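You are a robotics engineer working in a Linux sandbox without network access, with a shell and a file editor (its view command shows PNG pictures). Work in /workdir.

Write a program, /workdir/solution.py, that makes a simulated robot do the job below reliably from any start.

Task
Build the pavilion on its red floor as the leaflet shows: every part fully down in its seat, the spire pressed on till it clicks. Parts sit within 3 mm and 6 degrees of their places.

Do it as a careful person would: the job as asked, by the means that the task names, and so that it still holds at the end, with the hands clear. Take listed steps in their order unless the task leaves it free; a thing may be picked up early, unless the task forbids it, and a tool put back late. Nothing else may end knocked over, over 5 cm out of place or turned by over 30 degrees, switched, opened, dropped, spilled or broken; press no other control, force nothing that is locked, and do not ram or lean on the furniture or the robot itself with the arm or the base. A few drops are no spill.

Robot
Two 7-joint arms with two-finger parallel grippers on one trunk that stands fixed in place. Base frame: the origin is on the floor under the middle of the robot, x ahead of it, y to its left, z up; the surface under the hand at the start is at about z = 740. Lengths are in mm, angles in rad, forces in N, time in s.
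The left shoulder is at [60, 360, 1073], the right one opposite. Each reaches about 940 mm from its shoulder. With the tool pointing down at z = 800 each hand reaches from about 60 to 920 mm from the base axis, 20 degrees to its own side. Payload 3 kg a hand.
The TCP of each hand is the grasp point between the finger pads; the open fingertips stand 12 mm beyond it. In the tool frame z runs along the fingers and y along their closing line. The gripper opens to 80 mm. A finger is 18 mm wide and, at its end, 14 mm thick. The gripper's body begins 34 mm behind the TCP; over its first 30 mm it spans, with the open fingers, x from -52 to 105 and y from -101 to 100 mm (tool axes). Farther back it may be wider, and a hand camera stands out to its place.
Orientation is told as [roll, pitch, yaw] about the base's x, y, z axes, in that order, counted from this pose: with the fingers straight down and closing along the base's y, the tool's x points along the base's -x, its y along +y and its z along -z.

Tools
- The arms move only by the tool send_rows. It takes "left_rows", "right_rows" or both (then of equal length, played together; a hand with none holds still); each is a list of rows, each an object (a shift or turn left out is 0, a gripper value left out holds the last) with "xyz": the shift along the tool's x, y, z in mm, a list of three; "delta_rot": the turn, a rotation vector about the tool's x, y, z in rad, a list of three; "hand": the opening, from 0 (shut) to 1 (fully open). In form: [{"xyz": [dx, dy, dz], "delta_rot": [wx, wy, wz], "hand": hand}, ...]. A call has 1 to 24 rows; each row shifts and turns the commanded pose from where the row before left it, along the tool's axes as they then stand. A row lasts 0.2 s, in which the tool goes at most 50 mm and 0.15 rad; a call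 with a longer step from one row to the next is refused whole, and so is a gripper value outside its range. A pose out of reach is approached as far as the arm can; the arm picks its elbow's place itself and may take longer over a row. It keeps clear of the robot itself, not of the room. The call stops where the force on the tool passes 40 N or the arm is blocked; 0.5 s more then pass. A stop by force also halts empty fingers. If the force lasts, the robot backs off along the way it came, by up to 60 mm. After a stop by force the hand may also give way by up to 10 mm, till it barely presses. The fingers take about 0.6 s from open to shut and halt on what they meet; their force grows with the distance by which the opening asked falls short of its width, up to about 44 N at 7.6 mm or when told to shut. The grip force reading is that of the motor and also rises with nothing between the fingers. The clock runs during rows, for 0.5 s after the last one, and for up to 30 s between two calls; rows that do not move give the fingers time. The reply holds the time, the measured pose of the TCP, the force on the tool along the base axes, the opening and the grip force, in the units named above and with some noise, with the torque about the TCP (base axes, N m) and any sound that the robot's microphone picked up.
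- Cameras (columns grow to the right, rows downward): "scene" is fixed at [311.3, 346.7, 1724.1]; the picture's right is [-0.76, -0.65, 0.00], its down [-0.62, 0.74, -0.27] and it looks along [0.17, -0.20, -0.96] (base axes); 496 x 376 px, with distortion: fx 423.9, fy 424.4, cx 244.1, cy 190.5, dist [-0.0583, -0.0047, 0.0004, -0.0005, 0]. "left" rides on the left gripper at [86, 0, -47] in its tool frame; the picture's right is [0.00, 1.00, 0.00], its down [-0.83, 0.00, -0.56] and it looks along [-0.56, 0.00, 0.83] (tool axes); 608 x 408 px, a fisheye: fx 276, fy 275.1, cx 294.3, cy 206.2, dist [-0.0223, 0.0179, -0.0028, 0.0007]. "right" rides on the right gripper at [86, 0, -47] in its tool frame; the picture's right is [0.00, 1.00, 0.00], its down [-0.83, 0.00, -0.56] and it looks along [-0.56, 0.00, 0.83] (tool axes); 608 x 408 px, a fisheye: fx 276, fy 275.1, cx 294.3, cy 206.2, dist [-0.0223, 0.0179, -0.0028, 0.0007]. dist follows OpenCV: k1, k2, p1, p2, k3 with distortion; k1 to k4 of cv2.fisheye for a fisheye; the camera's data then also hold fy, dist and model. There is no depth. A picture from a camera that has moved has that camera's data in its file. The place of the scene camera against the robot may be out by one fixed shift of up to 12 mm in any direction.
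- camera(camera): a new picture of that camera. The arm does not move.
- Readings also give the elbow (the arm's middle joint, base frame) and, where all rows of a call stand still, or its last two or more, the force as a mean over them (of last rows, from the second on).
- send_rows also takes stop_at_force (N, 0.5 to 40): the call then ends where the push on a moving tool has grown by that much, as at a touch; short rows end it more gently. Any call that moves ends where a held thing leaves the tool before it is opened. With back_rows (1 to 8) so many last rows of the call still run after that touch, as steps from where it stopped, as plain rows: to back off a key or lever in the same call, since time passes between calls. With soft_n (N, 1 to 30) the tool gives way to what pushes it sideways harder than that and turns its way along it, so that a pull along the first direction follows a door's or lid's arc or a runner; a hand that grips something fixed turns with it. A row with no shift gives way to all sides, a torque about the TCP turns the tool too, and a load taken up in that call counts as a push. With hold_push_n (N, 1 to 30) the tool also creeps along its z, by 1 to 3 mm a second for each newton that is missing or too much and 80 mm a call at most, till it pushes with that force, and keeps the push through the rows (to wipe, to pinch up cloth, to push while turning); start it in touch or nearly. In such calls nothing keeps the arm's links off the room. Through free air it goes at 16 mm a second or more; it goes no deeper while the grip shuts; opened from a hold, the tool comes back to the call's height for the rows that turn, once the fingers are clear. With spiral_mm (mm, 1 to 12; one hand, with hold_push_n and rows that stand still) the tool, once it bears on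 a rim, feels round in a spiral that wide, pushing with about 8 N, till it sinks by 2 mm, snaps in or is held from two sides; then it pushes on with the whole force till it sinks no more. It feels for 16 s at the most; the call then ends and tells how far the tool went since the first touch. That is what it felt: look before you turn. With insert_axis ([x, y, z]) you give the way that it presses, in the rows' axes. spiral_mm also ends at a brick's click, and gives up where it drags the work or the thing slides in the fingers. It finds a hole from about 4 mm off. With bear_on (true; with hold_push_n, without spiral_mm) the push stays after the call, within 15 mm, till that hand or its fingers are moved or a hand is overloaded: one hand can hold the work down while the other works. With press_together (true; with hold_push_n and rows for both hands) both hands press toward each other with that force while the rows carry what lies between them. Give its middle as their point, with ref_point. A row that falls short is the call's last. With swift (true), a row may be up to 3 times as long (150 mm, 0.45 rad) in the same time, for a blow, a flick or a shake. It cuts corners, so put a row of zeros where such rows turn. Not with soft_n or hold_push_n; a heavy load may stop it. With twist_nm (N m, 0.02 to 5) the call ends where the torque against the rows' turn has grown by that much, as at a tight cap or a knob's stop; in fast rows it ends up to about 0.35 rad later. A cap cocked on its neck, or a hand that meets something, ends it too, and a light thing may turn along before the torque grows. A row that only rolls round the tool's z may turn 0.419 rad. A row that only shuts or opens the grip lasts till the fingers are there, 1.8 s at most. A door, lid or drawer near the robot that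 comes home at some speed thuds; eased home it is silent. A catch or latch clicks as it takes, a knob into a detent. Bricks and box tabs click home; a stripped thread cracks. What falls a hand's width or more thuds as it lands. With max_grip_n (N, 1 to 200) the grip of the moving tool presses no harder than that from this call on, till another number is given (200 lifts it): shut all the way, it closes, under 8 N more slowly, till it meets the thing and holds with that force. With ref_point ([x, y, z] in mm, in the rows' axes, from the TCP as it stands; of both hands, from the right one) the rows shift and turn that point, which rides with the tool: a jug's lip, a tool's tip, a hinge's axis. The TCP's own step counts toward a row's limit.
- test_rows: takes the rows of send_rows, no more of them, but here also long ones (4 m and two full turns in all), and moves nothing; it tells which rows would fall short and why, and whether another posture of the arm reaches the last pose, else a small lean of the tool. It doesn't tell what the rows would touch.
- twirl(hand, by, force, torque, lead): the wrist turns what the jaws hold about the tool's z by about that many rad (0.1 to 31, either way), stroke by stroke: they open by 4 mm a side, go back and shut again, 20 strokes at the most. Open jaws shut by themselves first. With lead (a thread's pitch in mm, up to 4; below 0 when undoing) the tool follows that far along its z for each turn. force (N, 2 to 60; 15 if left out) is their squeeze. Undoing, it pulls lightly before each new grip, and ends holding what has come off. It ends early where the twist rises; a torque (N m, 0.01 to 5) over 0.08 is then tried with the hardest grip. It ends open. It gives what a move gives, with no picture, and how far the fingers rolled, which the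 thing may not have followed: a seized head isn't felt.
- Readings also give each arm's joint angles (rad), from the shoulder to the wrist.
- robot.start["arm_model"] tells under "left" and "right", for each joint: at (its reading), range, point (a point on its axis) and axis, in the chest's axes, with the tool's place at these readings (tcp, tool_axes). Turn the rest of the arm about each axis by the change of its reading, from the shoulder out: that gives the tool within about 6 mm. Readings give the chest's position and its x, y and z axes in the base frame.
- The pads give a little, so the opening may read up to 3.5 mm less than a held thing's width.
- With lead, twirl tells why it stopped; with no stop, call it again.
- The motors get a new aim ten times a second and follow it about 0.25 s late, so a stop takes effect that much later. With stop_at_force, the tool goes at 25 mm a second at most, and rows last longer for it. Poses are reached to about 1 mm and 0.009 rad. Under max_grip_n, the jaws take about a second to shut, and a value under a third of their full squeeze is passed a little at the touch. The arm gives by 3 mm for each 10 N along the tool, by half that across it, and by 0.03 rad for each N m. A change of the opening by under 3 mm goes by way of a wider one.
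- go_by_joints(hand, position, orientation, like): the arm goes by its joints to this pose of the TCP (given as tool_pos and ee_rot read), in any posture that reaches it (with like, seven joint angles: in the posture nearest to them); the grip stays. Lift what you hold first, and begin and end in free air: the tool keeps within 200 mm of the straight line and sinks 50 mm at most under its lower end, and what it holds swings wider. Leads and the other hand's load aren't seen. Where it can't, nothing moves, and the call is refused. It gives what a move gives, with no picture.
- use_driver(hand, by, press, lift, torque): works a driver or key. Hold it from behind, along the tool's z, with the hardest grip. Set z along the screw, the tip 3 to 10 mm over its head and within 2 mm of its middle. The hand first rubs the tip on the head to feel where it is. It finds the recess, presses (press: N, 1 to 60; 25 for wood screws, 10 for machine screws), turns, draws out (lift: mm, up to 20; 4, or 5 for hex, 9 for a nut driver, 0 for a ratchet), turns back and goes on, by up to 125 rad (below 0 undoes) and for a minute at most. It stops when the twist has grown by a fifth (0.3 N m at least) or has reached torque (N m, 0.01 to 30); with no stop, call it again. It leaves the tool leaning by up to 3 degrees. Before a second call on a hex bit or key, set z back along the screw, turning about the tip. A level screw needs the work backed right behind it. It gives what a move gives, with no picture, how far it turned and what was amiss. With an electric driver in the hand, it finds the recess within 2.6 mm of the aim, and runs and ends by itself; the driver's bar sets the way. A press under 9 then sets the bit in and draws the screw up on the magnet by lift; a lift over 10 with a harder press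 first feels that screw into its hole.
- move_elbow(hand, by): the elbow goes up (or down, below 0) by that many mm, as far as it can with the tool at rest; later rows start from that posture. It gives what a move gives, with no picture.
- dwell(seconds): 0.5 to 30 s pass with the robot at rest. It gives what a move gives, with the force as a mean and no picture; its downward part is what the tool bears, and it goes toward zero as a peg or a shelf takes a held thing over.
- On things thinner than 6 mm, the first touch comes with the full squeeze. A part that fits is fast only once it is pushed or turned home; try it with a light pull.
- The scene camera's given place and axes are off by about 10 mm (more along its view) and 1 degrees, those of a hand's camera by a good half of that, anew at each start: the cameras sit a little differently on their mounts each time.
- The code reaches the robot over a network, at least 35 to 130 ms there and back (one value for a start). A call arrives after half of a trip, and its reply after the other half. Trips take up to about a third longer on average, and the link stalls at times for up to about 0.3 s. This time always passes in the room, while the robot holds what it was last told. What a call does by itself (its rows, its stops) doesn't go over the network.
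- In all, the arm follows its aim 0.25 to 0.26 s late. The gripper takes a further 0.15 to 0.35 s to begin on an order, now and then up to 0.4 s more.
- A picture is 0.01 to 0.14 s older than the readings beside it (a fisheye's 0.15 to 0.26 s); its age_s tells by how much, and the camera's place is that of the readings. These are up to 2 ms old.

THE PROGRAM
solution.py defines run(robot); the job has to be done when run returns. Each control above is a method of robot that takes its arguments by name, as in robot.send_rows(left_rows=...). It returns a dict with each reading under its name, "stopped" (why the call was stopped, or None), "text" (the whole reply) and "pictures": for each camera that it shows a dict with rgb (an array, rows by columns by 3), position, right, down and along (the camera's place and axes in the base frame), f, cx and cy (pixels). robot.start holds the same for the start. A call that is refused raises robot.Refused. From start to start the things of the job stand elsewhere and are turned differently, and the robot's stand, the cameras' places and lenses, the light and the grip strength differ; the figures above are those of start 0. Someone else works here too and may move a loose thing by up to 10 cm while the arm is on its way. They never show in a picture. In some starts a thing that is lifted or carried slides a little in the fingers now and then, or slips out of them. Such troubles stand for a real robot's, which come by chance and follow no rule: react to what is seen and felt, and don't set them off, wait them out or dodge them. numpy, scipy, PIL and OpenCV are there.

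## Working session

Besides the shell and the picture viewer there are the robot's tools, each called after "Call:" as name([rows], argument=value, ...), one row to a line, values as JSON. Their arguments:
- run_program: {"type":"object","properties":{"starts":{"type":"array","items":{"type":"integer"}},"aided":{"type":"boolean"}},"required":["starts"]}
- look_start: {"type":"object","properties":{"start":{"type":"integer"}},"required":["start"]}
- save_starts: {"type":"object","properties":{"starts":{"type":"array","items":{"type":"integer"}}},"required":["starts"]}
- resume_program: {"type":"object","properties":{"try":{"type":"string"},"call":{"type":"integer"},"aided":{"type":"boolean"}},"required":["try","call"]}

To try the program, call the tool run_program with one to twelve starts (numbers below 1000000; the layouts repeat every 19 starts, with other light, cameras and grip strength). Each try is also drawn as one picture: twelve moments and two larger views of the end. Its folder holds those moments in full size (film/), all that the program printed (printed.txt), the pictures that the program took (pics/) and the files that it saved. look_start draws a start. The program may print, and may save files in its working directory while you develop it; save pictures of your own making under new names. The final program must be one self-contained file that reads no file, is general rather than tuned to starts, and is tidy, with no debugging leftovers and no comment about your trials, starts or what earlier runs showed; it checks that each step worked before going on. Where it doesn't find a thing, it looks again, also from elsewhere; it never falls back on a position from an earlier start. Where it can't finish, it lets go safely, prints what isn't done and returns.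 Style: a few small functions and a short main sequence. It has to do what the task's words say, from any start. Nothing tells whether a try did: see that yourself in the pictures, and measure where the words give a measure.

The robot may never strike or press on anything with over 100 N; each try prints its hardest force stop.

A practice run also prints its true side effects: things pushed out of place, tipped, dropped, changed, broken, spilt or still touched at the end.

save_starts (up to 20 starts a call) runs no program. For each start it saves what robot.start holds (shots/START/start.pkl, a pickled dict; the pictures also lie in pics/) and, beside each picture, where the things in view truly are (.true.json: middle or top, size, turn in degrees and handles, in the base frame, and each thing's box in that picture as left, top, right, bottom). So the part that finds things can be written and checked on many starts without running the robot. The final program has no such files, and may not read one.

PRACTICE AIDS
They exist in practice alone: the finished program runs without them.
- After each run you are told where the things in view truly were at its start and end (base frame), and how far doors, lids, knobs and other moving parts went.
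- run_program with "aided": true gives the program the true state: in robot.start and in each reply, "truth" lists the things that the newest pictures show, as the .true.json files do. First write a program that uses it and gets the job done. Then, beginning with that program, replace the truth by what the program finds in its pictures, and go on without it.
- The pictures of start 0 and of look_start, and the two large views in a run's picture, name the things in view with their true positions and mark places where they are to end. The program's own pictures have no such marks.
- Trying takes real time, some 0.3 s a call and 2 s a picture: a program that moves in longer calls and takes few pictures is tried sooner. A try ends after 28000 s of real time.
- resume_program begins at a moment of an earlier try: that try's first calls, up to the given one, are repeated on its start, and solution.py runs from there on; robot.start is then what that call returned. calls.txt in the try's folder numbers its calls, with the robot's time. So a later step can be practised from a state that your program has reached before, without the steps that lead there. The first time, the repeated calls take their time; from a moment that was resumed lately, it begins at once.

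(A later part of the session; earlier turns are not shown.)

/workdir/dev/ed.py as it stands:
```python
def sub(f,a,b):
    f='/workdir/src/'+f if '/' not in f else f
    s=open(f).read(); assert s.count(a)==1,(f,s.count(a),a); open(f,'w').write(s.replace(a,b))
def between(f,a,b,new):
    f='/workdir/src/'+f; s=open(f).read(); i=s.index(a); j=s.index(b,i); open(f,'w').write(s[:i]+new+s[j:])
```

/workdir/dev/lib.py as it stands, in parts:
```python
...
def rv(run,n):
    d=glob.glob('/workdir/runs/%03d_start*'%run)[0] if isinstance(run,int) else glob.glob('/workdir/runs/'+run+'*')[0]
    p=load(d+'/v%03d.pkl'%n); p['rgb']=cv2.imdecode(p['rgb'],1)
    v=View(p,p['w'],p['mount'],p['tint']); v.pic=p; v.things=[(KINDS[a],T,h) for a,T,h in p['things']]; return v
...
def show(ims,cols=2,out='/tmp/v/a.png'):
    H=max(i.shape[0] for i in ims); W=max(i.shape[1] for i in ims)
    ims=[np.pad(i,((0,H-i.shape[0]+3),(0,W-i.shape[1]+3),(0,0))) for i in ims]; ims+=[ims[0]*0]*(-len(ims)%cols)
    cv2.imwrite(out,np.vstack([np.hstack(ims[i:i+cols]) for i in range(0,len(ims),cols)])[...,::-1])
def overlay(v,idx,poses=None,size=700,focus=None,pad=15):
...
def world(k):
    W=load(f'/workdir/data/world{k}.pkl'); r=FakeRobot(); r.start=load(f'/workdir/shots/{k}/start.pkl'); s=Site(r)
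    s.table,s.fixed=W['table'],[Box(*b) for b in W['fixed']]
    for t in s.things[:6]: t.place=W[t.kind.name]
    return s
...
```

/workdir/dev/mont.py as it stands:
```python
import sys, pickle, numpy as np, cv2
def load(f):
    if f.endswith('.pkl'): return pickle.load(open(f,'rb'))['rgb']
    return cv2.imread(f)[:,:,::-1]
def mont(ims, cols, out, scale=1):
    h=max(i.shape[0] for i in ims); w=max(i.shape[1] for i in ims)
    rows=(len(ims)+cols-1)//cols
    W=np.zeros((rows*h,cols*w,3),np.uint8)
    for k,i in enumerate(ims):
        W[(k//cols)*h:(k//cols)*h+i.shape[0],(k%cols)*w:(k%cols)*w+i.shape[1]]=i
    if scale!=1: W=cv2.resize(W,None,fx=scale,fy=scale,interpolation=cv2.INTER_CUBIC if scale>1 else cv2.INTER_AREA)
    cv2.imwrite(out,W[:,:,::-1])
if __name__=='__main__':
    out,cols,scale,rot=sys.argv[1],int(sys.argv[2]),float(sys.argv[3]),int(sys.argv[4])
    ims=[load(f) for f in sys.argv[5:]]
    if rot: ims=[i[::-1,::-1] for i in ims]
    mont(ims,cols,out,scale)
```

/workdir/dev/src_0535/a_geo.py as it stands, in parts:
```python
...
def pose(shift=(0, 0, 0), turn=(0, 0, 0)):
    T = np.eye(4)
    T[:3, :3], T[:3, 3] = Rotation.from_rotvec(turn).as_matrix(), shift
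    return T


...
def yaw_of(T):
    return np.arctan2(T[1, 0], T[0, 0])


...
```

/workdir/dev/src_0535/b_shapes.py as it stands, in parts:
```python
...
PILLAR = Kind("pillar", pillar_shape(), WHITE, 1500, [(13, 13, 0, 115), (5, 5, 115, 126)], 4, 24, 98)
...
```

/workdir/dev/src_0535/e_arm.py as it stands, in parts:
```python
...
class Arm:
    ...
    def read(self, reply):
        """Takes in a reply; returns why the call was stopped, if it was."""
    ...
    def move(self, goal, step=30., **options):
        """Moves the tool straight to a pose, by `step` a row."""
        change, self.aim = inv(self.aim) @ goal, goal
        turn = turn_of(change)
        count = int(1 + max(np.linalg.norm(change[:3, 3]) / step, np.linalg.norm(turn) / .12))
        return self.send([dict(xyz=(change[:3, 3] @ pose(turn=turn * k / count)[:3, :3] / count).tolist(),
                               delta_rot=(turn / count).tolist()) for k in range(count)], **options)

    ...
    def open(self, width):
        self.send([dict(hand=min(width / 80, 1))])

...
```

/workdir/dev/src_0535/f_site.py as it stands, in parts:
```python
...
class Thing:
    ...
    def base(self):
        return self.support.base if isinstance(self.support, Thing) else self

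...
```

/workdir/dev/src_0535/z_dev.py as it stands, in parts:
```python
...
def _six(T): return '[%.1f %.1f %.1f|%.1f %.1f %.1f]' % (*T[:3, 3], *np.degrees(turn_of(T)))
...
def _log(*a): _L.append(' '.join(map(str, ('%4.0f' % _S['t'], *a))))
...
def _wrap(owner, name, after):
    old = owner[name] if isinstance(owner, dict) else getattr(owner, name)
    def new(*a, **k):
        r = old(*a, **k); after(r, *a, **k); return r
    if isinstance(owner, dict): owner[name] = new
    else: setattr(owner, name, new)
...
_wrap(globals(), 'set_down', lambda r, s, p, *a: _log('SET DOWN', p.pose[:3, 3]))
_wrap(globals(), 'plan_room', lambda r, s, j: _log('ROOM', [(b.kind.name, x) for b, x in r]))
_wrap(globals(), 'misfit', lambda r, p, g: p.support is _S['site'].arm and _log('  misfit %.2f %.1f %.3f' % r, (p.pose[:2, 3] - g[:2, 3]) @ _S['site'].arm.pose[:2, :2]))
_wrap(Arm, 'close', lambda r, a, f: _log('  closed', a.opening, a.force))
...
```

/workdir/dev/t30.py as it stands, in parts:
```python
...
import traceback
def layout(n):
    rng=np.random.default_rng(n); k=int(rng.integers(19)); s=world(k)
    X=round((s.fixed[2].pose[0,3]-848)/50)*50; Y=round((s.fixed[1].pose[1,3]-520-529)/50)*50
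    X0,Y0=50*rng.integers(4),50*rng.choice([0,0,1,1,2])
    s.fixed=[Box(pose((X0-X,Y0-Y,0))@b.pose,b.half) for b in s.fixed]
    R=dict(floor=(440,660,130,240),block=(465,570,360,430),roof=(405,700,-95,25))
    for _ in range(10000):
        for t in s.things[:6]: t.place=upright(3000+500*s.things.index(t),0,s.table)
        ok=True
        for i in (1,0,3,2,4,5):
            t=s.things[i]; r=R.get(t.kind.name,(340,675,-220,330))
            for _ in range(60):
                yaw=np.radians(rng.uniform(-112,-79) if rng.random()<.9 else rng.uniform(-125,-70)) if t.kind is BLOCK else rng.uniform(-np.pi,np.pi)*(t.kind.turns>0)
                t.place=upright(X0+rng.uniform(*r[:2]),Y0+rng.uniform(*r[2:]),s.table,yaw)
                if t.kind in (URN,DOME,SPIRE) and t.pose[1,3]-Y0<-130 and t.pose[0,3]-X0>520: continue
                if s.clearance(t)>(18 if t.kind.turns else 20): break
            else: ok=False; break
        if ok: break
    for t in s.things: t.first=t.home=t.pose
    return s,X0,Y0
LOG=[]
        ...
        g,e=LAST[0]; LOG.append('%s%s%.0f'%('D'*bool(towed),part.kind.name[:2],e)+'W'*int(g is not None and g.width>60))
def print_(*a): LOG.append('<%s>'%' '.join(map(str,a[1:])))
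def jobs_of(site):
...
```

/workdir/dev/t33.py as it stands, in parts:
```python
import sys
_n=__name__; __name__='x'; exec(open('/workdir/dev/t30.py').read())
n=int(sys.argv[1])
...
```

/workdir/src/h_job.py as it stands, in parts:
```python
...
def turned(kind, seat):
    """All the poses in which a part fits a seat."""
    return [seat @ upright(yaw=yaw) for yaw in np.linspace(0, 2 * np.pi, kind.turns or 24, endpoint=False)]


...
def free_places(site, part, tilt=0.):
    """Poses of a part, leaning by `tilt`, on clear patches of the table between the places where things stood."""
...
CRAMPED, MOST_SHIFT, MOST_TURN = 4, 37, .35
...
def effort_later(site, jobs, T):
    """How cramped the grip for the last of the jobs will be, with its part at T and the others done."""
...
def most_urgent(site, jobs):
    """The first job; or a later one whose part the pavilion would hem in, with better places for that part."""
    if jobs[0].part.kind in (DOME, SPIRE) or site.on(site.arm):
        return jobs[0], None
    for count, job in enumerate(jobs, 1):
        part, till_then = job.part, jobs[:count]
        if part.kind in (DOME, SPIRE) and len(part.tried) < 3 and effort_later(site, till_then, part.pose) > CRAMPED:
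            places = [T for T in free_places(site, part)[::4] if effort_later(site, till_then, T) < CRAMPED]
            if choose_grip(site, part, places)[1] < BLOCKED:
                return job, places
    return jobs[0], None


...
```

View /tmp/v/a.png

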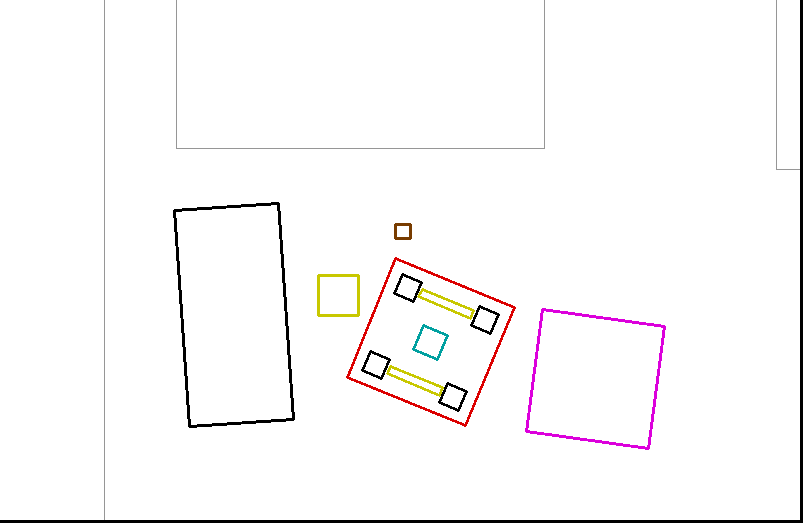

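```bash
cd /workdir; cat > /tmp/e.py <<'EOF'
exec(open('/workdir/dev/ed.py').read())
sub('h_job.py','''            places = [T for T in free_places(site, part)[::4] if effort_later(site, till_then, T) < CRAMPED]
''','''            spots = [T for T in free_places(site, part)[::12] if effort_later(site, till_then, T) < CRAMPED]
            places = [T for spot in spots for T in turned(part.kind, spot)]
''')
EOF
python /tmp/e.py; (python dev/t30.py 8 > /tmp/a13.txt 2>&1 &  python dev/t30.py 4 5 > /tmp/a23.txt 2>&1; wait); cat /tmp/a13.txt /tmp/a23.txt | cut -c1-300; cat dev/t20.py
```

```text
8 ok 50 0 ur1 ra1 ra1 pi0 pi0 do1 pi0 pi0 ro0 do1 sp4 125s
4 ok 150 100 do2 ur0 Dra0 ra1 ra1 pi0 pi0 pi0 pi0 ro0 do1 sp3 126s
5 ok 150 0 do1 ur0 Dra0 ra1 ra1 pi0 pi0 pi0 pi0 ro1 do2 sp1 89s
exec(open('/workdir/dev/lib.py').read())
def jobs_of(site):
    by = sorted(site.things, key=lambda t: t.first[1, 3])
    return [(p, s, q) for k, sk, seats in STEPS for s in by if s.kind is sk for p, q in zip((t for t in by if t.kind is k), seats)]
for k in sys.argv[1:]:
    s=world(int(k)) if k.isdigit() else site_of(rv(k.split(':')[0],int(k.split(':')[1]))); out=[]; t0=time.time()
    for t in s.things:
        if t.first is None: t.first=t.pose
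    J=jobs_of(s)
    for j,(p,sup,q) in enumerate(J):
        kind=p.kind
        if p.support is sup: continue
        if kind is RAILING:
            for b,sh in plan_room(s,[x for x in J[j:] if x[0].kind is RAILING]):
                b.place=pose(sh)@b.place; out.append('DRAG %s %s c%.0f'%(b.kind.name,sh[:2].round(),s.clearance(b)))
        if kind is PILLAR:
            t1=time.time(); h=hemmed_in(s,J[j:])
            if h:
                P=h[0][0]; g,e=choose_grip(s,P,h[1]); G=min(h[1],key=lambda T:s.effort(T@g.hand,g.width+8,s.obstacles(P)))
                out.append('ASIDE %s e%.1f %s->%s n%d %.0fs'%(P.kind.name,e,P.pose[:2,3].round(),G[:2,3].round(),len(h[1]),time.time()-t1)); P.place=G
        g,e=choose_grip(s,p,turned(kind,sup.pose@q)); out.append('%s %s%.1f'%(kind.name[:2],'**'*int(e>50),e)+('@%.1f'%-np.arcsin((g.hand@DOWN)[2,0]))*int(abs(g.hand[2,0])>.01)+'W'*int(g.width>60))
        p.place,p.support=q,sup
    print(k,' '.join(out),'%.0fs'%(time.time()-t0),flush=True)
```

```bash
cd /workdir; cat > /tmp/e.py <<'EOF'
exec(open('/workdir/dev/ed.py').read())
sub('/workdir/dev/t30.py','''def layout(n):
''','''def layout(n):
    if n>=1000:
        s=world(n-1000)
        for t in s.things: t.first=t.home=t.pose
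        return s,0,0
''')
sub('/workdir/dev/t30.py','''def print_(*a)''','''_d=drag
def drag(site,base,move):
    LOG.append('[%s %s %.0f]'%(base.kind.name,((move@base.pose)[:2,3]-base.pose[:2,3]).round(),np.degrees(yaw_of(move)))); _d(site,base,move)
def print_(*a)''')
EOF
python /tmp/e.py; (python dev/t30.py $(seq 1000 2 1018) > /tmp/r0.txt 2>&1 &  python dev/t30.py $(seq 1001 2 1018) > /tmp/r1.txt 2>&1; wait); cat /tmp/r0.txt /tmp/r1.txt | cut -c1-300
```

```text
Still running in the background as job /tmp/bash_jobs.1000/8967804e907d (pid 10356).
```

```bash
cd /workdir; cat /tmp/r0.txt /tmp/r1.txt | sort | cut -c1-300
```

```text
1000 ok 0 0 ur1 [block [ 13. -13.] 0] Dra1 ra2 ra1 pi0 pi0 pi0 pi0 ro0 do1 sp1 110s
1001 ok 0 0 ur1 ra1 ra1 pi0 pi0 pi0 pi0 ro1 do1 sp1 40s
1002 ok 0 0 ur0 ra1 ra3 pi0 pi0 pi0 pi0 ro0 do1 sp1 37s
1003 ok 0 0 ur0 ra1 ra1 pi0 pi0 pi0 pi0 ro0 do3 sp1 48s
1004 ok 0 0 ur0 ra2 ra1 pi0 pi0 pi0 pi0 ro1 do1 sp1 37s
1005 ok 0 0 ur0 [block [ -8. -20.] 6] Dra0 ra1 ra1 pi0 pi0 pi0 pi0 ro1 do1 sp1 84s
1006 ok 0 0 ur1 [block [-0. 20.] 6] Dra0 ra1 ra1 pi0 pi0 pi0 pi0 ro0 do1 sp1 111s
1007 ok 0 0 ur1 ra2 ra2 pi0 pi0 pi0 pi0 ro0 do1 sp4 68s
1008 ok 0 0 sp1 ur1 [block [  0. -18.] 6] Dra1 ra2 ra2 pi0 pi0 pi0 pi0 ro0 do1 sp1 168s
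1009 ok 0 0 ur0 [block [  0. -28.] 0] Dra0 ra1 ra1 pi0 pi0 pi0 pi0 ro0 do1 sp1 68s
1010 ok 0 0 ur0 ra1 ra2 pi0 pi0 pi0 pi0 ro0 do1 sp2 48s
1011 ok 0 0 ur0 ra2 ra2 pi0 pi0 pi0 pi0 ro0 do1 sp1 58s
1012 ok 0 0 ur0 [floor [ -7. -21.] 0] Dur0 ra2 ra2 pi0 pi0 pi0 pi0 ro0 do1 sp3 153s
1013 ok 0 0 ur1 [block [ 10. -20.] 11] Dra1 ra1 ra1 pi0 pi0 pi0 pi0 ro0 do1 sp1 144s
1014 ok 0 0 ur0 [floor [-10.   0.] 0] Dur0 ra1 ra1 pi0 pi0 pi0 pi0 ro0 do1 sp1 65s
1015 ok 0 0 ur0 [block [  0. -28.] 0] Dra0 ra1 ra1 pi0 pi0 pi0 pi0 ro0 do1 sp2 94s
1016 ok 0 0 ur0 ra1 ra1 pi0 pi0 pi0 pi0 ro0 do1 sp1 36s
1017 ok 0 0 ur0 ra1 ra1 pi0 pi0 pi0 pi0 ro1 do1 sp1 48s
1018 ok 0 0 ur0 ra2 ra2 pi0 pi0 pi0 pi0 ro0 do1 sp2 65s
```

```bash
cd /workdir; cat > /tmp/e.py <<'EOF'
exec(open('/workdir/dev/ed.py').read())
sub('z_dev.py','''[(b.kind.name, x) for b, x in r]''','''[(b.kind.name, _six(b.pose), _six(x @ b.pose)) for b, x in r]''')
sub('z_dev.py','''_wrap(globals(), 'misfit',''','''_wrap(globals(), 'drag', lambda r, s, b, m: _log('DRAGGED', b.kind.name, _six(b.pose)))
_wrap(globals(), 'misfit',''')
EOF
python /tmp/e.py; dev/build.sh; cat dev/sum.py
```

```text
1594 solution.py
import sys,glob,re
for pat in sys.argv[1:]:
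  for d in sorted(glob.glob('/workdir/runs/'+pat+'*')):
    try: L=open(d+'/log.txt').read().split('\n')
    except: continue
    out=[]; cur=None
    for l in L:
        w=l.split()
        if len(w)<2: continue
        if w[1]=='GRIP': cur=dict(n=w[2][:2],p=0,s=[],t=[],z=''); out.append(cur)
        elif cur is None:
            if w[1]=='TROUBLE': out.append(dict(n='!'+' '.join(w[2:]),p=0,s=[],t=[],z=''))
        elif w[1]=='PROBE': cur['p']+=1
        elif 'SLID' in l: cur['s'].append(','.join(re.search(r'SLID \[(.*?)\]',l)[1].split()))
        elif w[1]=='TROUBLE': cur['t'].append(' '.join(w[2:]))
        elif w[1]=='misfit': cur['z']=w[3]
    print(d.split('/')[-1], ' '.join('%s%d'%(c['n'],c['p'])+('z'+c['z'] if c['p'] and abs(float(c['z']))>1.5 else '')+''.join('[%s]'%s for s in c['s'])+''.join('<%s>'%t for t in c['t']) for c in out))
```

Call:
run_program(starts=[122,127,138,139,126,133])

```text
start 122: the program ran to its end; ended at 808 s after 396 calls; force stops 0; side effects: none; picture: runs/034_start122/film.png
truly, at the start (base frame, mm): pavilion floor middle [548.0, 228.0, 754.0], turned -93.0 degrees; foam pillar middle [520.0, 514.0, 811.0], turned -82.0 degrees; foam pillar middle [530.0, 443.0, 811.0], turned -82.0 degrees; foam pillar middle [629.0, 530.0, 811.0], turned -82.0 degrees; foam pillar middle [639.0, 459.0, 811.0], turned -82.0 degrees; foam railing middle [436.0, 502.0, 776.0], turned -82.0 degrees; foam railing middle [446.0, 430.0, 776.0], turned -82.0 degrees; flower urn middle [408.0, 326.0, 776.0], turned 114.0 degrees; pavilion roof middle [724.0, -8.0, 763.0], turned 171.0 degrees; onion dome middle [458.0, 18.0, 770.0], turned 115.0 degrees; spire middle [623.0, 114.0, 758.0], turned 58.0 degrees; drying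 block middle [525.0, 478.0, 751.0], turned -82.0 degrees; large petal ring middle [652.0, -240.0, 745.0], turned -82.0 degrees; foam ladybird middle [507.0, -235.0, 749.0], turned -90.0 degrees; leaflet middle [925.0, 189.0, 873.0], turned -89.0 degrees; leaf pair middle [422.0, -250.0, 746.0], turned -96.0 degrees
truly, at the end (base frame, mm): pavilion floor middle [549.0, 228.0, 754.0], turned -93.0 degrees; foam pillar middle [598.0, 173.0, 816.0], turned -5.0 degrees; foam pillar middle [500.0, 283.0, 816.0], turned -92.0 degrees; foam pillar middle [604.0, 277.0, 816.0], turned 86.0 degrees; foam pillar middle [495.0, 179.0, 816.0], turned -94.0 degrees; foam railing middle [552.0, 280.0, 781.0], turned -93.0 degrees; foam railing middle [547.0, 176.0, 781.0], turned -93.0 degrees; flower urn middle [549.0, 228.0, 789.0], turned 111.0 degrees; pavilion roof middle [549.0, 227.0, 891.0], turned 177.0 degrees; onion dome middle [550.0, 227.0, 932.0], turned 156.0 degrees; spire middle [550.0, 227.0, 970.0], turned 85.0 degrees; drying block middle [525.0, 463.0, 751.0], turned -76.0 degrees; clock stalk middle [505.0, -450.0, 787.0], turned -90.0 degrees; seed disc middle [507.0, -325.0, 746.0], turned -90.0 degrees; leaf pair middle [422.0, -250.0, 746.0], turned -96.0 degrees
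The pavilion is built.
END 808.4 396

start 127: the program ran to its end; ended at 627 s after 352 calls; force stops 0; side effects: none; picture: runs/034_start127/film.png
truly, at the start (base frame, mm): pavilion floor middle [556.0, 235.0, 754.0], turned -72.0 degrees; foam pillar middle [569.0, 464.0, 811.0], turned -91.0 degrees; foam pillar middle [568.0, 393.0, 811.0], turned -91.0 degrees; foam pillar middle [679.0, 462.0, 811.0], turned -91.0 degrees; foam pillar middle [678.0, 390.0, 811.0], turned -91.0 degrees; foam railing middle [484.0, 466.0, 776.0], turned -91.0 degrees; foam railing middle [483.0, 394.0, 776.0], turned -91.0 degrees; flower urn middle [346.0, 51.0, 776.0], turned 168.0 degrees; pavilion roof middle [483.0, -61.0, 763.0], turned -82.0 degrees; onion dome middle [391.0, 163.0, 770.0], turned -32.0 degrees; spire middle [617.0, -33.0, 758.0], turned 156.0 degrees; drying block middle [569.0, 429.0, 751.0], turned -91.0 degrees; foam ladybird middle [457.0, -285.0, 749.0], turned -90.0 degrees
truly, at the end (base frame, mm): pavilion floor middle [556.0, 239.0, 754.0], turned -72.0 degrees; foam pillar middle [589.0, 305.0, 816.0], turned 18.0 degrees; foam pillar middle [523.0, 173.0, 816.0], turned -72.0 degrees; foam pillar middle [621.0, 206.0, 816.0], turned 17.0 degrees; foam pillar middle [490.0, 273.0, 816.0], turned -71.0 degrees; foam railing middle [540.0, 289.0, 781.0], turned 108.0 degrees; foam railing middle [572.0, 190.0, 781.0], turned -72.0 degrees; flower urn middle [556.0, 240.0, 789.0], turned 172.0 degrees; pavilion roof middle [556.0, 239.0, 891.0], turned -72.0 degrees; onion dome middle [555.0, 240.0, 932.0], turned -58.0 degrees; spire middle [555.0, 240.0, 970.0], turned 160.0 degrees; drying block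 middle [580.0, 408.0, 751.0], turned -83.0 degrees; clock stalk middle [455.0, -500.0, 787.0], turned -90.0 degrees; seed disc middle [457.0, -375.0, 746.0], turned -90.0 degrees; leaf pair middle [372.0, -300.0, 746.0], turned -96.0 degrees; leaflet middle [875.0, 236.0, 873.0], turned -91.0 degrees
The pavilion is built.
END 627.1 352

start 138: the program ran to its end; ended at 592 s after 336 calls; force stops 0; side effects: none; picture: runs/034_start138/film.png
truly, at the start (base frame, mm): pavilion floor middle [711.0, 162.0, 754.0], turned 78.0 degrees; foam pillar middle [697.0, 441.0, 811.0], turned -100.0 degrees; foam pillar middle [684.0, 370.0, 811.0], turned -100.0 degrees; foam pillar middle [805.0, 421.0, 811.0], turned -100.0 degrees; foam pillar middle [792.0, 350.0, 811.0], turned -100.0 degrees; foam railing middle [613.0, 456.0, 776.0], turned -100.0 degrees; foam railing middle [600.0, 385.0, 776.0], turned -100.0 degrees; flower urn middle [567.0, -158.0, 776.0], turned -122.0 degrees; pavilion roof middle [750.0, -56.0, 763.0], turned -143.0 degrees; onion dome middle [582.0, -23.0, 770.0], turned -89.0 degrees; spire middle [501.0, 150.0, 758.0], turned 169.0 degrees; drying block middle [690.0, 405.0, 751.0], turned -100.0 degrees; foam ladybird middle [607.0, -285.0, 749.0], turned -90.0 degrees; leaf pair middle [522.0, -300.0, 746.0], turned -96.0 degrees; large petal ring middle [752.0, -290.0, 745.0], turned -82.0 degrees
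truly, at the end (base frame, mm): pavilion floor middle [712.0, 162.0, 754.0], turned 78.0 degrees; foam pillar middle [774.0, 202.0, 816.0], turned -102.0 degrees; foam pillar middle [650.0, 122.0, 816.0], turned -102.0 degrees; foam pillar middle [752.0, 100.0, 816.0], turned -103.0 degrees; foam pillar middle [673.0, 224.0, 816.0], turned -103.0 degrees; foam railing middle [724.0, 213.0, 781.0], turned -102.0 degrees; foam railing middle [701.0, 111.0, 781.0], turned -103.0 degrees; flower urn middle [712.0, 162.0, 789.0], turned -119.0 degrees; pavilion roof middle [713.0, 162.0, 891.0], turned -103.0 degrees; onion dome middle [712.0, 162.0, 932.0], turned -56.0 degrees; spire middle [712.0, 162.0, 970.0], turned 172.0 degrees; drying block middle [683.0, 388.0, 751.0], turned -94.0 degrees; leaflet middle [1023.0, 262.0, 873.0], turned -87.0 degrees
The pavilion is built.
END 591.9 336

start 139: the program ran to its end; ended at 752 s after 382 calls; force stops 0; side effects: none; picture: runs/034_start139/film.png
truly, at the start (base frame, mm): pavilion floor middle [630.0, 171.0, 754.0], turned -92.0 degrees; foam pillar middle [655.0, 397.0, 811.0], turned -102.0 degrees; foam pillar middle [640.0, 326.0, 811.0], turned -102.0 degrees; foam pillar middle [762.0, 374.0, 811.0], turned -102.0 degrees; foam pillar middle [748.0, 304.0, 811.0], turned -102.0 degrees; foam railing middle [572.0, 414.0, 776.0], turned -102.0 degrees; foam railing middle [557.0, 344.0, 776.0], turned -102.0 degrees; flower urn middle [445.0, 313.0, 776.0], turned -11.0 degrees; pavilion roof middle [746.0, -25.0, 763.0], turned -103.0 degrees; onion dome middle [472.0, 93.0, 770.0], turned 135.0 degrees; spire middle [586.0, -3.0, 758.0], turned 83.0 degrees; drying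 block middle [647.0, 362.0, 751.0], turned -102.0 degrees; foam ladybird middle [557.0, -285.0, 749.0], turned -90.0 degrees; leaf pair middle [472.0, -300.0, 746.0], turned -96.0 degrees; large petal ring middle [702.0, -290.0, 745.0], turned -82.0 degrees; seed disc middle [557.0, -375.0, 746.0], turned -90.0 degrees
truly, at the end (base frame, mm): pavilion floor middle [629.0, 161.0, 754.0], turned -91.0 degrees; foam pillar middle [682.0, 213.0, 816.0], turned -90.0 degrees; foam pillar middle [577.0, 110.0, 816.0], turned -92.0 degrees; foam pillar middle [680.0, 108.0, 816.0], turned -91.0 degrees; foam pillar middle [578.0, 214.0, 816.0], turned -91.0 degrees; foam railing middle [631.0, 214.0, 781.0], turned 89.0 degrees; foam railing middle [628.0, 109.0, 781.0], turned -91.0 degrees; flower urn middle [629.0, 161.0, 789.0], turned -12.0 degrees; pavilion roof middle [630.0, 161.0, 891.0], turned -91.0 degrees; onion dome middle [630.0, 162.0, 932.0], turned 164.0 degrees; spire middle [630.0, 162.0, 970.0], turned 83.0 degrees; drying block middle [648.0, 375.0, 751.0], turned -100.0 degrees; leaflet middle [961.0, 152.0, 873.0], turned -94.0 degrees; leaf pair middle [472.0, -300.0, 746.0], turned -96.0 degrees; clock stalk middle [555.0, -500.0, 787.0], turned -90.0 degrees
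Trouble: the roof is not where it was
The pavilion is built.
END 752.2 382

start 126: the program ran to its end; ended at 636 s after 338 calls; force stops 0; side effects: none; picture: runs/034_start126/film.png
truly, at the start (base frame, mm): pavilion floor middle [571.0, 147.0, 754.0], turned -99.0 degrees; foam pillar middle [505.0, 407.0, 811.0], turned -109.0 degrees; foam pillar middle [482.0, 339.0, 811.0], turned -109.0 degrees; foam pillar middle [609.0, 372.0, 811.0], turned -109.0 degrees; foam pillar middle [587.0, 304.0, 811.0], turned -109.0 degrees; foam railing middle [425.0, 434.0, 776.0], turned -109.0 degrees; foam railing middle [402.0, 366.0, 776.0], turned -109.0 degrees; flower urn middle [462.0, -30.0, 776.0], turned 120.0 degrees; pavilion roof middle [698.0, -72.0, 763.0], turned 152.0 degrees; onion dome middle [391.0, 75.0, 770.0], turned 53.0 degrees; spire middle [422.0, 182.0, 758.0], turned -43.0 degrees; drying block middle [494.0, 373.0, 751.0], turned -109.0 degrees; foam ladybird middle [457.0, -285.0, 749.0], turned -90.0 degrees; leaf pair middle [372.0, -300.0, 746.0], turned -96.0 degrees; leaflet middle [821.0, 283.0, 873.0], turned -97.0 degrees
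truly, at the end (base frame, mm): pavilion floor middle [564.0, 126.0, 754.0], turned -98.0 degrees; foam pillar middle [622.0, 170.0, 816.0], turned -8.0 degrees; foam pillar middle [505.0, 81.0, 816.0], turned -98.0 degrees; foam pillar middle [608.0, 67.0, 816.0], turned -98.0 degrees; foam pillar middle [519.0, 184.0, 816.0], turned -97.0 degrees; foam railing middle [570.0, 178.0, 781.0], turned -98.0 degrees; foam railing middle [556.0, 75.0, 781.0], turned -98.0 degrees; flower urn middle [564.0, 126.0, 789.0], turned 142.0 degrees; pavilion roof middle [564.0, 125.0, 891.0], turned 173.0 degrees; onion dome middle [565.0, 125.0, 932.0], turned 84.0 degrees; spire middle [565.0, 125.0, 970.0], turned -35.0 degrees; clock stalk middle [455.0, -500.0, 787.0], turned -90.0 degrees; leaflet middle [821.0, 283.0, 873.0], turned -97.0 degrees; seed disc middle [457.0, -375.0, 746.0], turned -90.0 degrees; leaf pair middle [372.0, -300.0, 746.0], turned -96.0 degrees; drying block middle [494.0, 373.0, 751.0], turned -109.0 degrees
The pavilion is built.
END 636.4 338

start 133: the program ran to its end; ended at 903 s after 508 calls; force stops 0; side effects: none; picture: runs/034_start133/film.png
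truly, at the start (base frame, mm): pavilion floor middle [445.0, 219.0, 754.0], turned -13.0 degrees; foam pillar middle [557.0, 453.0, 811.0], turned -90.0 degrees; foam pillar middle [557.0, 381.0, 811.0], turned -90.0 degrees; foam pillar middle [667.0, 453.0, 811.0], turned -90.0 degrees; foam pillar middle [667.0, 381.0, 811.0], turned -90.0 degrees; foam railing middle [472.0, 452.0, 776.0], turned -90.0 degrees; foam railing middle [472.0, 380.0, 776.0], turned -90.0 degrees; flower urn middle [609.0, 89.0, 776.0], turned 125.0 degrees; pavilion roof middle [409.0, 16.0, 763.0], turned -98.0 degrees; onion dome middle [403.0, -127.0, 770.0], turned -92.0 degrees; spire middle [563.0, -61.0, 758.0], turned -49.0 degrees; drying block middle [557.0, 417.0, 751.0], turned -90.0 degrees; foam ladybird middle [457.0, -285.0, 749.0], turned -90.0 degrees; large petal ring middle [602.0, -290.0, 745.0], turned -82.0 degrees; leaflet middle [838.0, 245.0, 873.0], turned -93.0 degrees; leaf pair middle [372.0, -300.0, 746.0], turned -96.0 degrees
truly, at the end (base frame, mm): pavilion floor middle [446.0, 217.0, 754.0], turned -14.0 degrees; foam pillar middle [509.0, 255.0, 816.0], turned 77.0 degrees; foam pillar middle [383.0, 180.0, 816.0], turned -104.0 degrees; foam pillar middle [408.0, 281.0, 816.0], turned 166.0 degrees; foam pillar middle [485.0, 154.0, 816.0], turned -104.0 degrees; foam railing middle [496.0, 205.0, 781.0], turned -14.0 degrees; flower urn middle [446.0, 217.0, 789.0], turned 125.0 degrees; pavilion roof middle [445.0, 217.0, 891.0], turned -103.0 degrees; onion dome middle [445.0, 218.0, 932.0], turned -58.0 degrees; spire middle [445.0, 218.0, 970.0], turned -48.0 degrees; clock stalk middle [455.0, -500.0, 787.0], turned -90.0 degrees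; seed disc middle [457.0, -375.0, 746.0], turned -90.0 degrees; leaf pair middle [372.0, -300.0, 746.0], turned -96.0 degrees; drying block middle [573.0, 403.0, 751.0], turned -86.0 degrees; foam ladybird middle [457.0, -285.0, 749.0], turned -90.0 degrees
Trouble: the pillar does not go into its seat
Trouble: the pillar does not go into its seat
The pavilion is built.
END 903.5 508
```

```bash
cd /workdir; python dev/sum.py 034; for d in runs/034*; do echo $d; grep -A0 -E "ROOM|DRAGGED" $d/log.txt | cut -c1-220; grep -E "find (block|floor)" $d/log.txt | cut -c1-100; done
```

```text
034_start122 sp0 ur1 ra0 ra1 ra1 pi1 pi1 pi1 pi1 ro1 do1 sp1
034_start126 ur1 ur0 ra1 ra1 pi1 pi1 pi1 pi1 ro1 do1[2.,-0.1,1.3] sp1
034_start127 ur1 ur0 ra0 ra1 ra1 pi1[-1.3,0.5,3.] pi2 pi1[-0.3,0.3,2.8] pi1 ro1 do1 sp1
034_start133 ur1[1.7,-1.,-0.3] ra0 ra1[0.1,0.,9.8][2.4,-0.,2.8] ra1 pi1 pi1 pi16[0.,-0.7,3.][1.3,0.6,-0.2]<the pillar does not go into its seat><the pillar does not go into its seat> pi1[0.1,-1.,2.7] pi1 ro1 do1 sp1
034_start138 ur1 ra0 ra1 ra1 pi1 pi1 pi1 pi1 ro1 do1 sp1
034_start139 ur1 ra0 ur0 ra1 ra1 pi1 pi1 pi1 pi1 ro0<the roof is not where it was> ro1 do1 sp1
runs/034_start122
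 247 ROOM [('block', '[525.5 478.8 740.0|0.0 0.0 -81.7]', '[525.5 460.8 740.0|0.0 0.0 -76.0]')]
--
 300 DRAGGED block [524.5 460.7 740.0|0.0 0.0 -76.1]
--
 348 ROOM []
--
 409 ROOM []
  40 find floor True [548.4 228.1 740.0|0.0 0.0 86.8]
  40 find block True [525.3 478.7 740.0|0.0 0.0 -81.7]
 148 find floor True [548.6 228.2 740.0|0.0 0.0 86.8]
 148 find block True [525.5 478.8 740.0|0.0 0.0 -81.7]
 316 find floor True [548.7 228.1 740.0|0.0 0.0 86.8]
 333 find block True [524.8 462.2 740.0|0.0 0.0 -75.9]
runs/034_start126
 110 ROOM [('floor', '[570.5 147.2 740.0|0.0 0.0 81.5]', '[563.4 126.2 740.0|0.0 0.0 81.5]')]
--
 166 DRAGGED floor [562.3 126.6 740.0|0.0 0.0 81.5]
--
 180 ROOM []
--
 243 ROOM []
  38 find floor True [571.1 146.8 740.0|0.0 0.0 81.5]
  38 find block True [493.7 372.3 740.0|-0.0 -0.0 -108.5]
 180 find floor True [562.1 127.2 740.0|0.0 0.0 81.5]
 180 find block True [493.8 372.4 740.0|-0.0 -0.0 -108.5]
runs/034_start127
 102 ROOM [('floor', '[555.8 235.5 740.0|0.0 0.0 107.5]', '[555.8 237.5 740.0|0.0 0.0 107.5]'), ('block', '[568.7 429.0 740.0|-0.0 -0.0 -91.2]', '[578.7 411.0 740.0|0.0 0.0 -79.7]')]
--
 154 DRAGGED floor [555.1 237.6 740.0|0.0 0.0 107.6]
--
 180 DRAGGED block [578.7 411.6 740.0|0.0 0.0 -79.6]
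--
 194 ROOM []
--
 234 ROOM []
  38 find floor True [555.4 235.8 740.0|0.0 0.0 107.5]
  38 find block True [568.7 429.0 740.0|-0.0 -0.0 -91.2]
 194 find floor True [554.7 238.1 740.0|0.0 0.0 107.6]
 194 find block True [580.3 408.6 740.0|0.0 0.0 -82.6]
runs/034_start133
 109 ROOM [('block', '[556.9 417.0 740.0|0.0 0.0 -89.7]', '[576.7 397.2 740.0|0.0 0.0 -89.7]')]
--
 161 DRAGGED block [576.1 397.4 740.0|0.0 0.0 -89.7]
--
 206 ROOM []
--
 246 ROOM []
  39 find floor True [445.1 219.2 740.0|0.0 0.0 167.2]
  39 find block True [556.9 417.0 740.0|0.0 0.0 -89.7]
 175 find floor True [445.7 218.8 740.0|0.0 0.0 167.2]
 193 find block True [572.6 403.3 740.0|0.0 0.0 -86.1]
 500 find floor True [445.1 217.9 740.0|0.0 0.0 167.1]
 500 find block True [573.0 403.2 740.0|0.0 0.0 -85.9]
 609 find floor True [445.4 218.1 740.0|0.0 0.0 167.0]
 609 find block True [573.3 403.9 740.0|0.0 0.0 -85.6]
runs/034_start138
 105 ROOM [('block', '[690.3 405.1 740.0|-0.0 -0.0 -100.4]', '[682.1 385.3 740.0|-0.0 -0.0 -94.6]')]
--
 158 DRAGGED block [682.1 386.0 740.0|-0.0 -0.0 -94.6]
--
 172 ROOM []
--
 212 ROOM []
  38 find floor True [710.6 162.2 740.0|0.0 0.0 77.7]
  38 find block True [690.3 405.1 740.0|-0.0 -0.0 -100.4]
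 172 find floor True [710.3 162.5 740.0|0.0 0.0 77.6]
 172 find block True [683.0 387.6 740.0|-0.0 -0.0 -94.3]
runs/034_start139
 120 ROOM [('block', '[646.7 361.5 740.0|-0.0 -0.0 -101.7]', '[646.5 381.3 740.0|-0.0 -0.0 -96.0]')]
--
 172 DRAGGED block [647.0 379.2 740.0|-0.0 -0.0 -96.6]
--
 186 ROOM [('floor', '[629.8 171.4 740.0|0.0 0.0 88.2]', '[629.8 161.4 740.0|0.0 0.0 88.2]')]
--
 232 DRAGGED floor [629.3 161.3 740.0|0.0 0.0 88.1]
--
 247 ROOM []
--
 292 ROOM []
  36 find floor True [630.0 170.8 740.0|0.0 0.0 88.2]
  36 find block True [646.7 361.5 740.0|-0.0 -0.0 -101.7]
 186 find floor True [629.8 171.4 740.0|0.0 0.0 88.2]
 186 find block True [647.8 375.3 740.0|-0.0 -0.0 -99.6]
 247 find floor True [629.3 161.8 740.0|0.0 0.0 88.1]
 247 find block True [647.8 375.1 740.0|-0.0 -0.0 -99.7]
 571 find floor True [628.9 161.7 740.0|0.0 0.0 89.2]
 571 find block True [648.0 375.4 740.0|-0.0 -0.0 -99.5]
```

```bash
cd /workdir; awk '$1>=395 && $1<=680' runs/034_start133/log.txt | grep -v "swing" | cut -c1-170 | head -150
```

```text
 399   v68 spot pillar 0.65 d [-0.2  0.   0.   0.   0.   0.1] [569.9 439.3 748. ]
 402   v69 spot pillar 0.76 d [-0.  -0.4  0.   0.   0.  -0.2] [569.9 438.9 748. ]
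 406   v70 spot pillar 0.91 d [0.1 0.3 0.  0.  0.  0.3] [570.1 439.2 748. ]
 410   closed 18.0 [ 0.   0.  -1.3]
 410   v71 spot pillar 0.89 d [ 0.2 -0.2  0.   0.   0.   0.2] [570.2 439.  748. ]
 414   v72 held pillar SLID [ 0.  -0.7  3. ] [ 0.3 -1.1  0.1]
 417   v73 held pillar
 417   v73 spot floor 0.81 d [0.1 0.2 0.  0.  0.  0. ] [445.8 220.4 740. ]
 417   misfit 0.10 34.7 0.002 [-0.   0.1]
 420   v74 held pillar
 420   v74 spot floor 0.86 d [ 0.2 -0.2  0.   0.   0.   0. ] [445.9 220.3 740. ]
 420   misfit 0.63 11.8 0.001 [-0.3 -0.6]
 423   v75 held pillar
 423   v75 spot floor 0.68 d [-0.3  0.1  0.   0.   0.  -0. ] [445.7 220.4 740. ]
 423   misfit 0.84 0.6 0.002 [-0.5 -0.7]
 426   PROBE F [-0.3  0.6  6.3] [ 0.  -0.6 -2.2]
 426   v76 held pillar
 426   v76 spot floor 0.77 d [ 0.5 -0.2  0.   0.   0.   0. ] [446.2 220.2 740. ]
 426   misfit 0.30 -1.4 0.002 [ 0.2 -0.2]
 429   PROBE F [-0.7  0.7  4. ] [ 0.3 -0.3 -2. ]
 430   v77 held pillar
 430   v77 spot floor 0.68 d [-0.4  0.2  0.   0.   0.  -0. ] [445.8 220.4 740. ]
 430   misfit 0.62 -0.0 0.002 [-0.2 -0.6]
 433   PROBE F [0.3 0.4 2.8] [-0.5 -0.  -2.1]
 434   REPLY the force on the tool changed by a [] F [-0.1 -0.2  1.6] w 17.6
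 434   misfit 1.64 14.6 0.003 [-1.6 -0.1]
 434   v78 held pillar
 434   v78 spot floor 0.74 d [ 0.5 -0.2  0.   0.   0.   0.1] [446.3 220.2 740. ]
 434   misfit 0.60 -0.6 0.001 [0.  0.6]
 438   REPLY the force on the tool changed by a [] F [-0.5 -0.6 -0.3] w 17.6
 438   PROBE F [-0.5 -0.6 -0.3] [ 0.4 -1.3 -2.2]
 438   v79 held pillar
 438   v79 spot floor 0.74 d [-1.4 -0.8  0.   0.   0.  -0.5] [444.8 219.4 740. ]
 438   misfit 1.00 -1.1 0.010 [-0.6  0.8]
 441   PROBE F [0.6 0.2 1.9] [ 0.1  0.4 -2. ]
 442   REPLY the force on the tool changed by a [] F [-0.2  0.3  1.3] w 17.6
 442   misfit 1.45 14.7 0.011 [-0.2  1.4]
 443   v80 held pillar
 443   v80 spot floor 0.73 d [0.6 0.2 0.  0.  0.  0.3] [445.5 219.6 740. ]
 443   misfit 1.77 -0.4 0.005 [0.6 1.6]
 446   PROBE F [-0.8  1.3  6.4] [ 0.2 -0.9 -1.8]
 447   v81 held pillar SLID [ 1.3  0.6 -0.2] [-0.3  0.7  0. ]
 447   v81 spot floor 0.80 d [ 0.1 -0.6  0.   0.   0.  -0.2] [445.6 219.  740. ]
 447   misfit 1.27 -0.2 0.013 [ 1.3 -0.2]
 450   PROBE F [0.2 1.  2.5] [ 0.1 -0.1 -2.1]
 451   REPLY the force on the tool changed by a [] F [1.2 0.  1.3] w 17.6
 451   misfit 2.21 14.6 0.011 [-2.1 -0.5]
 451   v82 held pillar
 451   v82 spot floor 0.75 d [-0.2 -0.1  0.   0.   0.  -0.1] [445.4 218.9 740. ]
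 451   misfit 1.60 -0.4 0.014 [-1.5  0.5]
 454   PROBE F [-1.6  0.2  5.6] [-0.4 -0.1 -2. ]
 455 TROUBLE the pillar does not go into its seat
 500 find floor True [445.1 217.9 740.0|0.0 0.0 167.1]
 500 find block True [573.0 403.2 740.0|0.0 0.0 -85.9]
 500 find roof True [409.3 16.4 740.0|0.0 0.0 81.8]
 520 find dome True [402.6 -126.4 740.0|0.0 0.0 0.6]
 520 find spire True [562.8 -60.6 740.0|0.0 0.0 -0.0]
 527   v91 held pillar
 527   v91 spot floor 0.87 d [0.2 0.1 0.  0.  0.  0. ] [445.4 218.1 740. ]
 527   misfit 0.56 34.9 0.007 [ 0.5 -0.3]
 530   v92 held pillar
 530   v92 spot floor 0.81 d [ 0.5 -0.1  0.   0.   0.   0. ] [445.9 217.9 740. ]
 530   misfit 0.92 11.5 0.007 [0.9 0.2]
 532   v93 held pillar
 532   v93 spot floor 0.77 d [-0.2 -0.1  0.   0.   0.  -0. ] [445.7 217.9 740. ]
 532   misfit 0.93 1.4 0.007 [0.9 0.1]
 535   PROBE F [-0.8 -0.1  4.3] [ 0.  -0.4 -2.1]
 536   v94 held pillar
 536   v94 spot floor 0.81 d [0.4 0.1 0.  0.  0.  0.1] [446.  217.9 740. ]
 536   misfit 0.14 -0.1 0.006 [ 0.  -0.1]
 539   PROBE F [-0.3 -0.3  4.6] [-0.2 -0.2 -2. ]
 539   v95 held pillar
 539   v95 spot floor 0.79 d [ 0.1  0.   0.   0.   0.  -0.1] [446.1 218.  740. ]
 539   misfit 0.04 -0.5 0.007 [-0.  0.]
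 542   PROBE F [-0.1  0.1  4.3] [-1.   0.1 -2.1]
 543   v96 held pillar
 543   v96 spot floor 0.73 d [-0.2 -0.   0.   0.   0.  -0. ] [445.9 217.9 740. ]
 543   misfit 0.93 -0.4 0.007 [-0.7 -0.6]
 546   PROBE F [-0.9 -0.7  5.1] [ 0.  -0.1 -2. ]
 546   v97 held pillar
 546   v97 spot floor 0.78 d [ 0.1 -0.2  0.   0.   0.   0. ] [446.  217.7 740. ]
 546   misfit 0.86 -0.5 0.007 [ 0.8 -0.2]
 550   REPLY the force on the tool changed by a [] F [-0.8 -0.1 -0.2] w 17.5
 550   PROBE F [-0.8 -0.1 -0.2] [ 0.1 -0.3 -2. ]
 550   v98 held pillar
 550   v98 spot floor 0.79 d [-0.   0.1  0.   0.   0.  -0. ] [446.  217.8 740. ]
 550   misfit 0.81 -0.4 0.007 [0.1 0.8]
 553   PROBE F [-0.1 -0.7  3.3] [-0.4  0.5 -2. ]
 554   v99 held pillar
 554   v99 spot floor 0.76 d [0.2 0.3 0.  0.  0.  0. ] [446.2 218.1 740. ]
 554   misfit 0.60 0.3 0.006 [-0.6 -0.2]
 556   PROBE F [-0.3 -0.5  3.1] [-0.6 -0.1 -1.7]
 557   v100 held pillar
 557   v100 spot floor 0.77 d [-0.2 -0.1  0.   0.   0.  -0.1] [446. 218. 740.]
 557   misfit 2.02 -0.2 0.006 [-2.   0.1]
 560   PROBE F [-0.9 -0.2  4.4] [-0.8  0.5 -1.9]
 561 TROUBLE the pillar does not go into its seat
 609 find floor True [445.4 218.1 740.0|0.0 0.0 167.0]
 609 find block True [573.3 403.9 740.0|0.0 0.0 -85.6]
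 609 find roof True [409.3 16.3 740.0|0.0 0.0 81.8]
 627 find dome True [402.5 -126.3 740.0|0.0 0.0 -2.1]
 650 find spire False [562.8 -60.6 740.0|0.0 0.0 -0.0]
 665 find spire True [562.8 -60.5 740.0|0.0 0.0 -0.0]
 670   v117 held pillar
 676   REPLY the force on the tool changed by a [] F [ 0.6 -0.5  0.5] w 17.3
 680 SET DOWN [586.3  13.7 740. ]
 680 GRIP pillar 0.0 at [586.3  13.7 740. ] tilt 0 h [ 0.  0. 98.] 24 True yaw,pitch [29.8  0.   0. ]
```

```bash
cd /workdir; cat > /tmp/s.py <<'EOF'
exec(open('/workdir/dev/lib.py').read())
ims=[]
for n in (71,72,75,82,96,117):
    v=rv('034_start133',n); i=[j for j,t in enumerate(v.things) if t[2]]
    i=i[0] if i else int(np.argmin([np.linalg.norm(t[1][:2,3]-v.tool[:2,3]) if t[0] is PILLAR else 999 for t in v.things]))
    ims.append(overlay(v,[i],size=520,pad=25))
show(ims,3)
EOF
python /tmp/s.py; awk '$1>=385 && $1<=400' runs/034_start133/log.txt | grep GRIP
```

```text
 387 GRIP pillar 0.0 at [570.2 439.2 748. ] tilt 0 h [ 0. -0. 98.] 24 True yaw,pitch [63.9 -0.   0. ]
```

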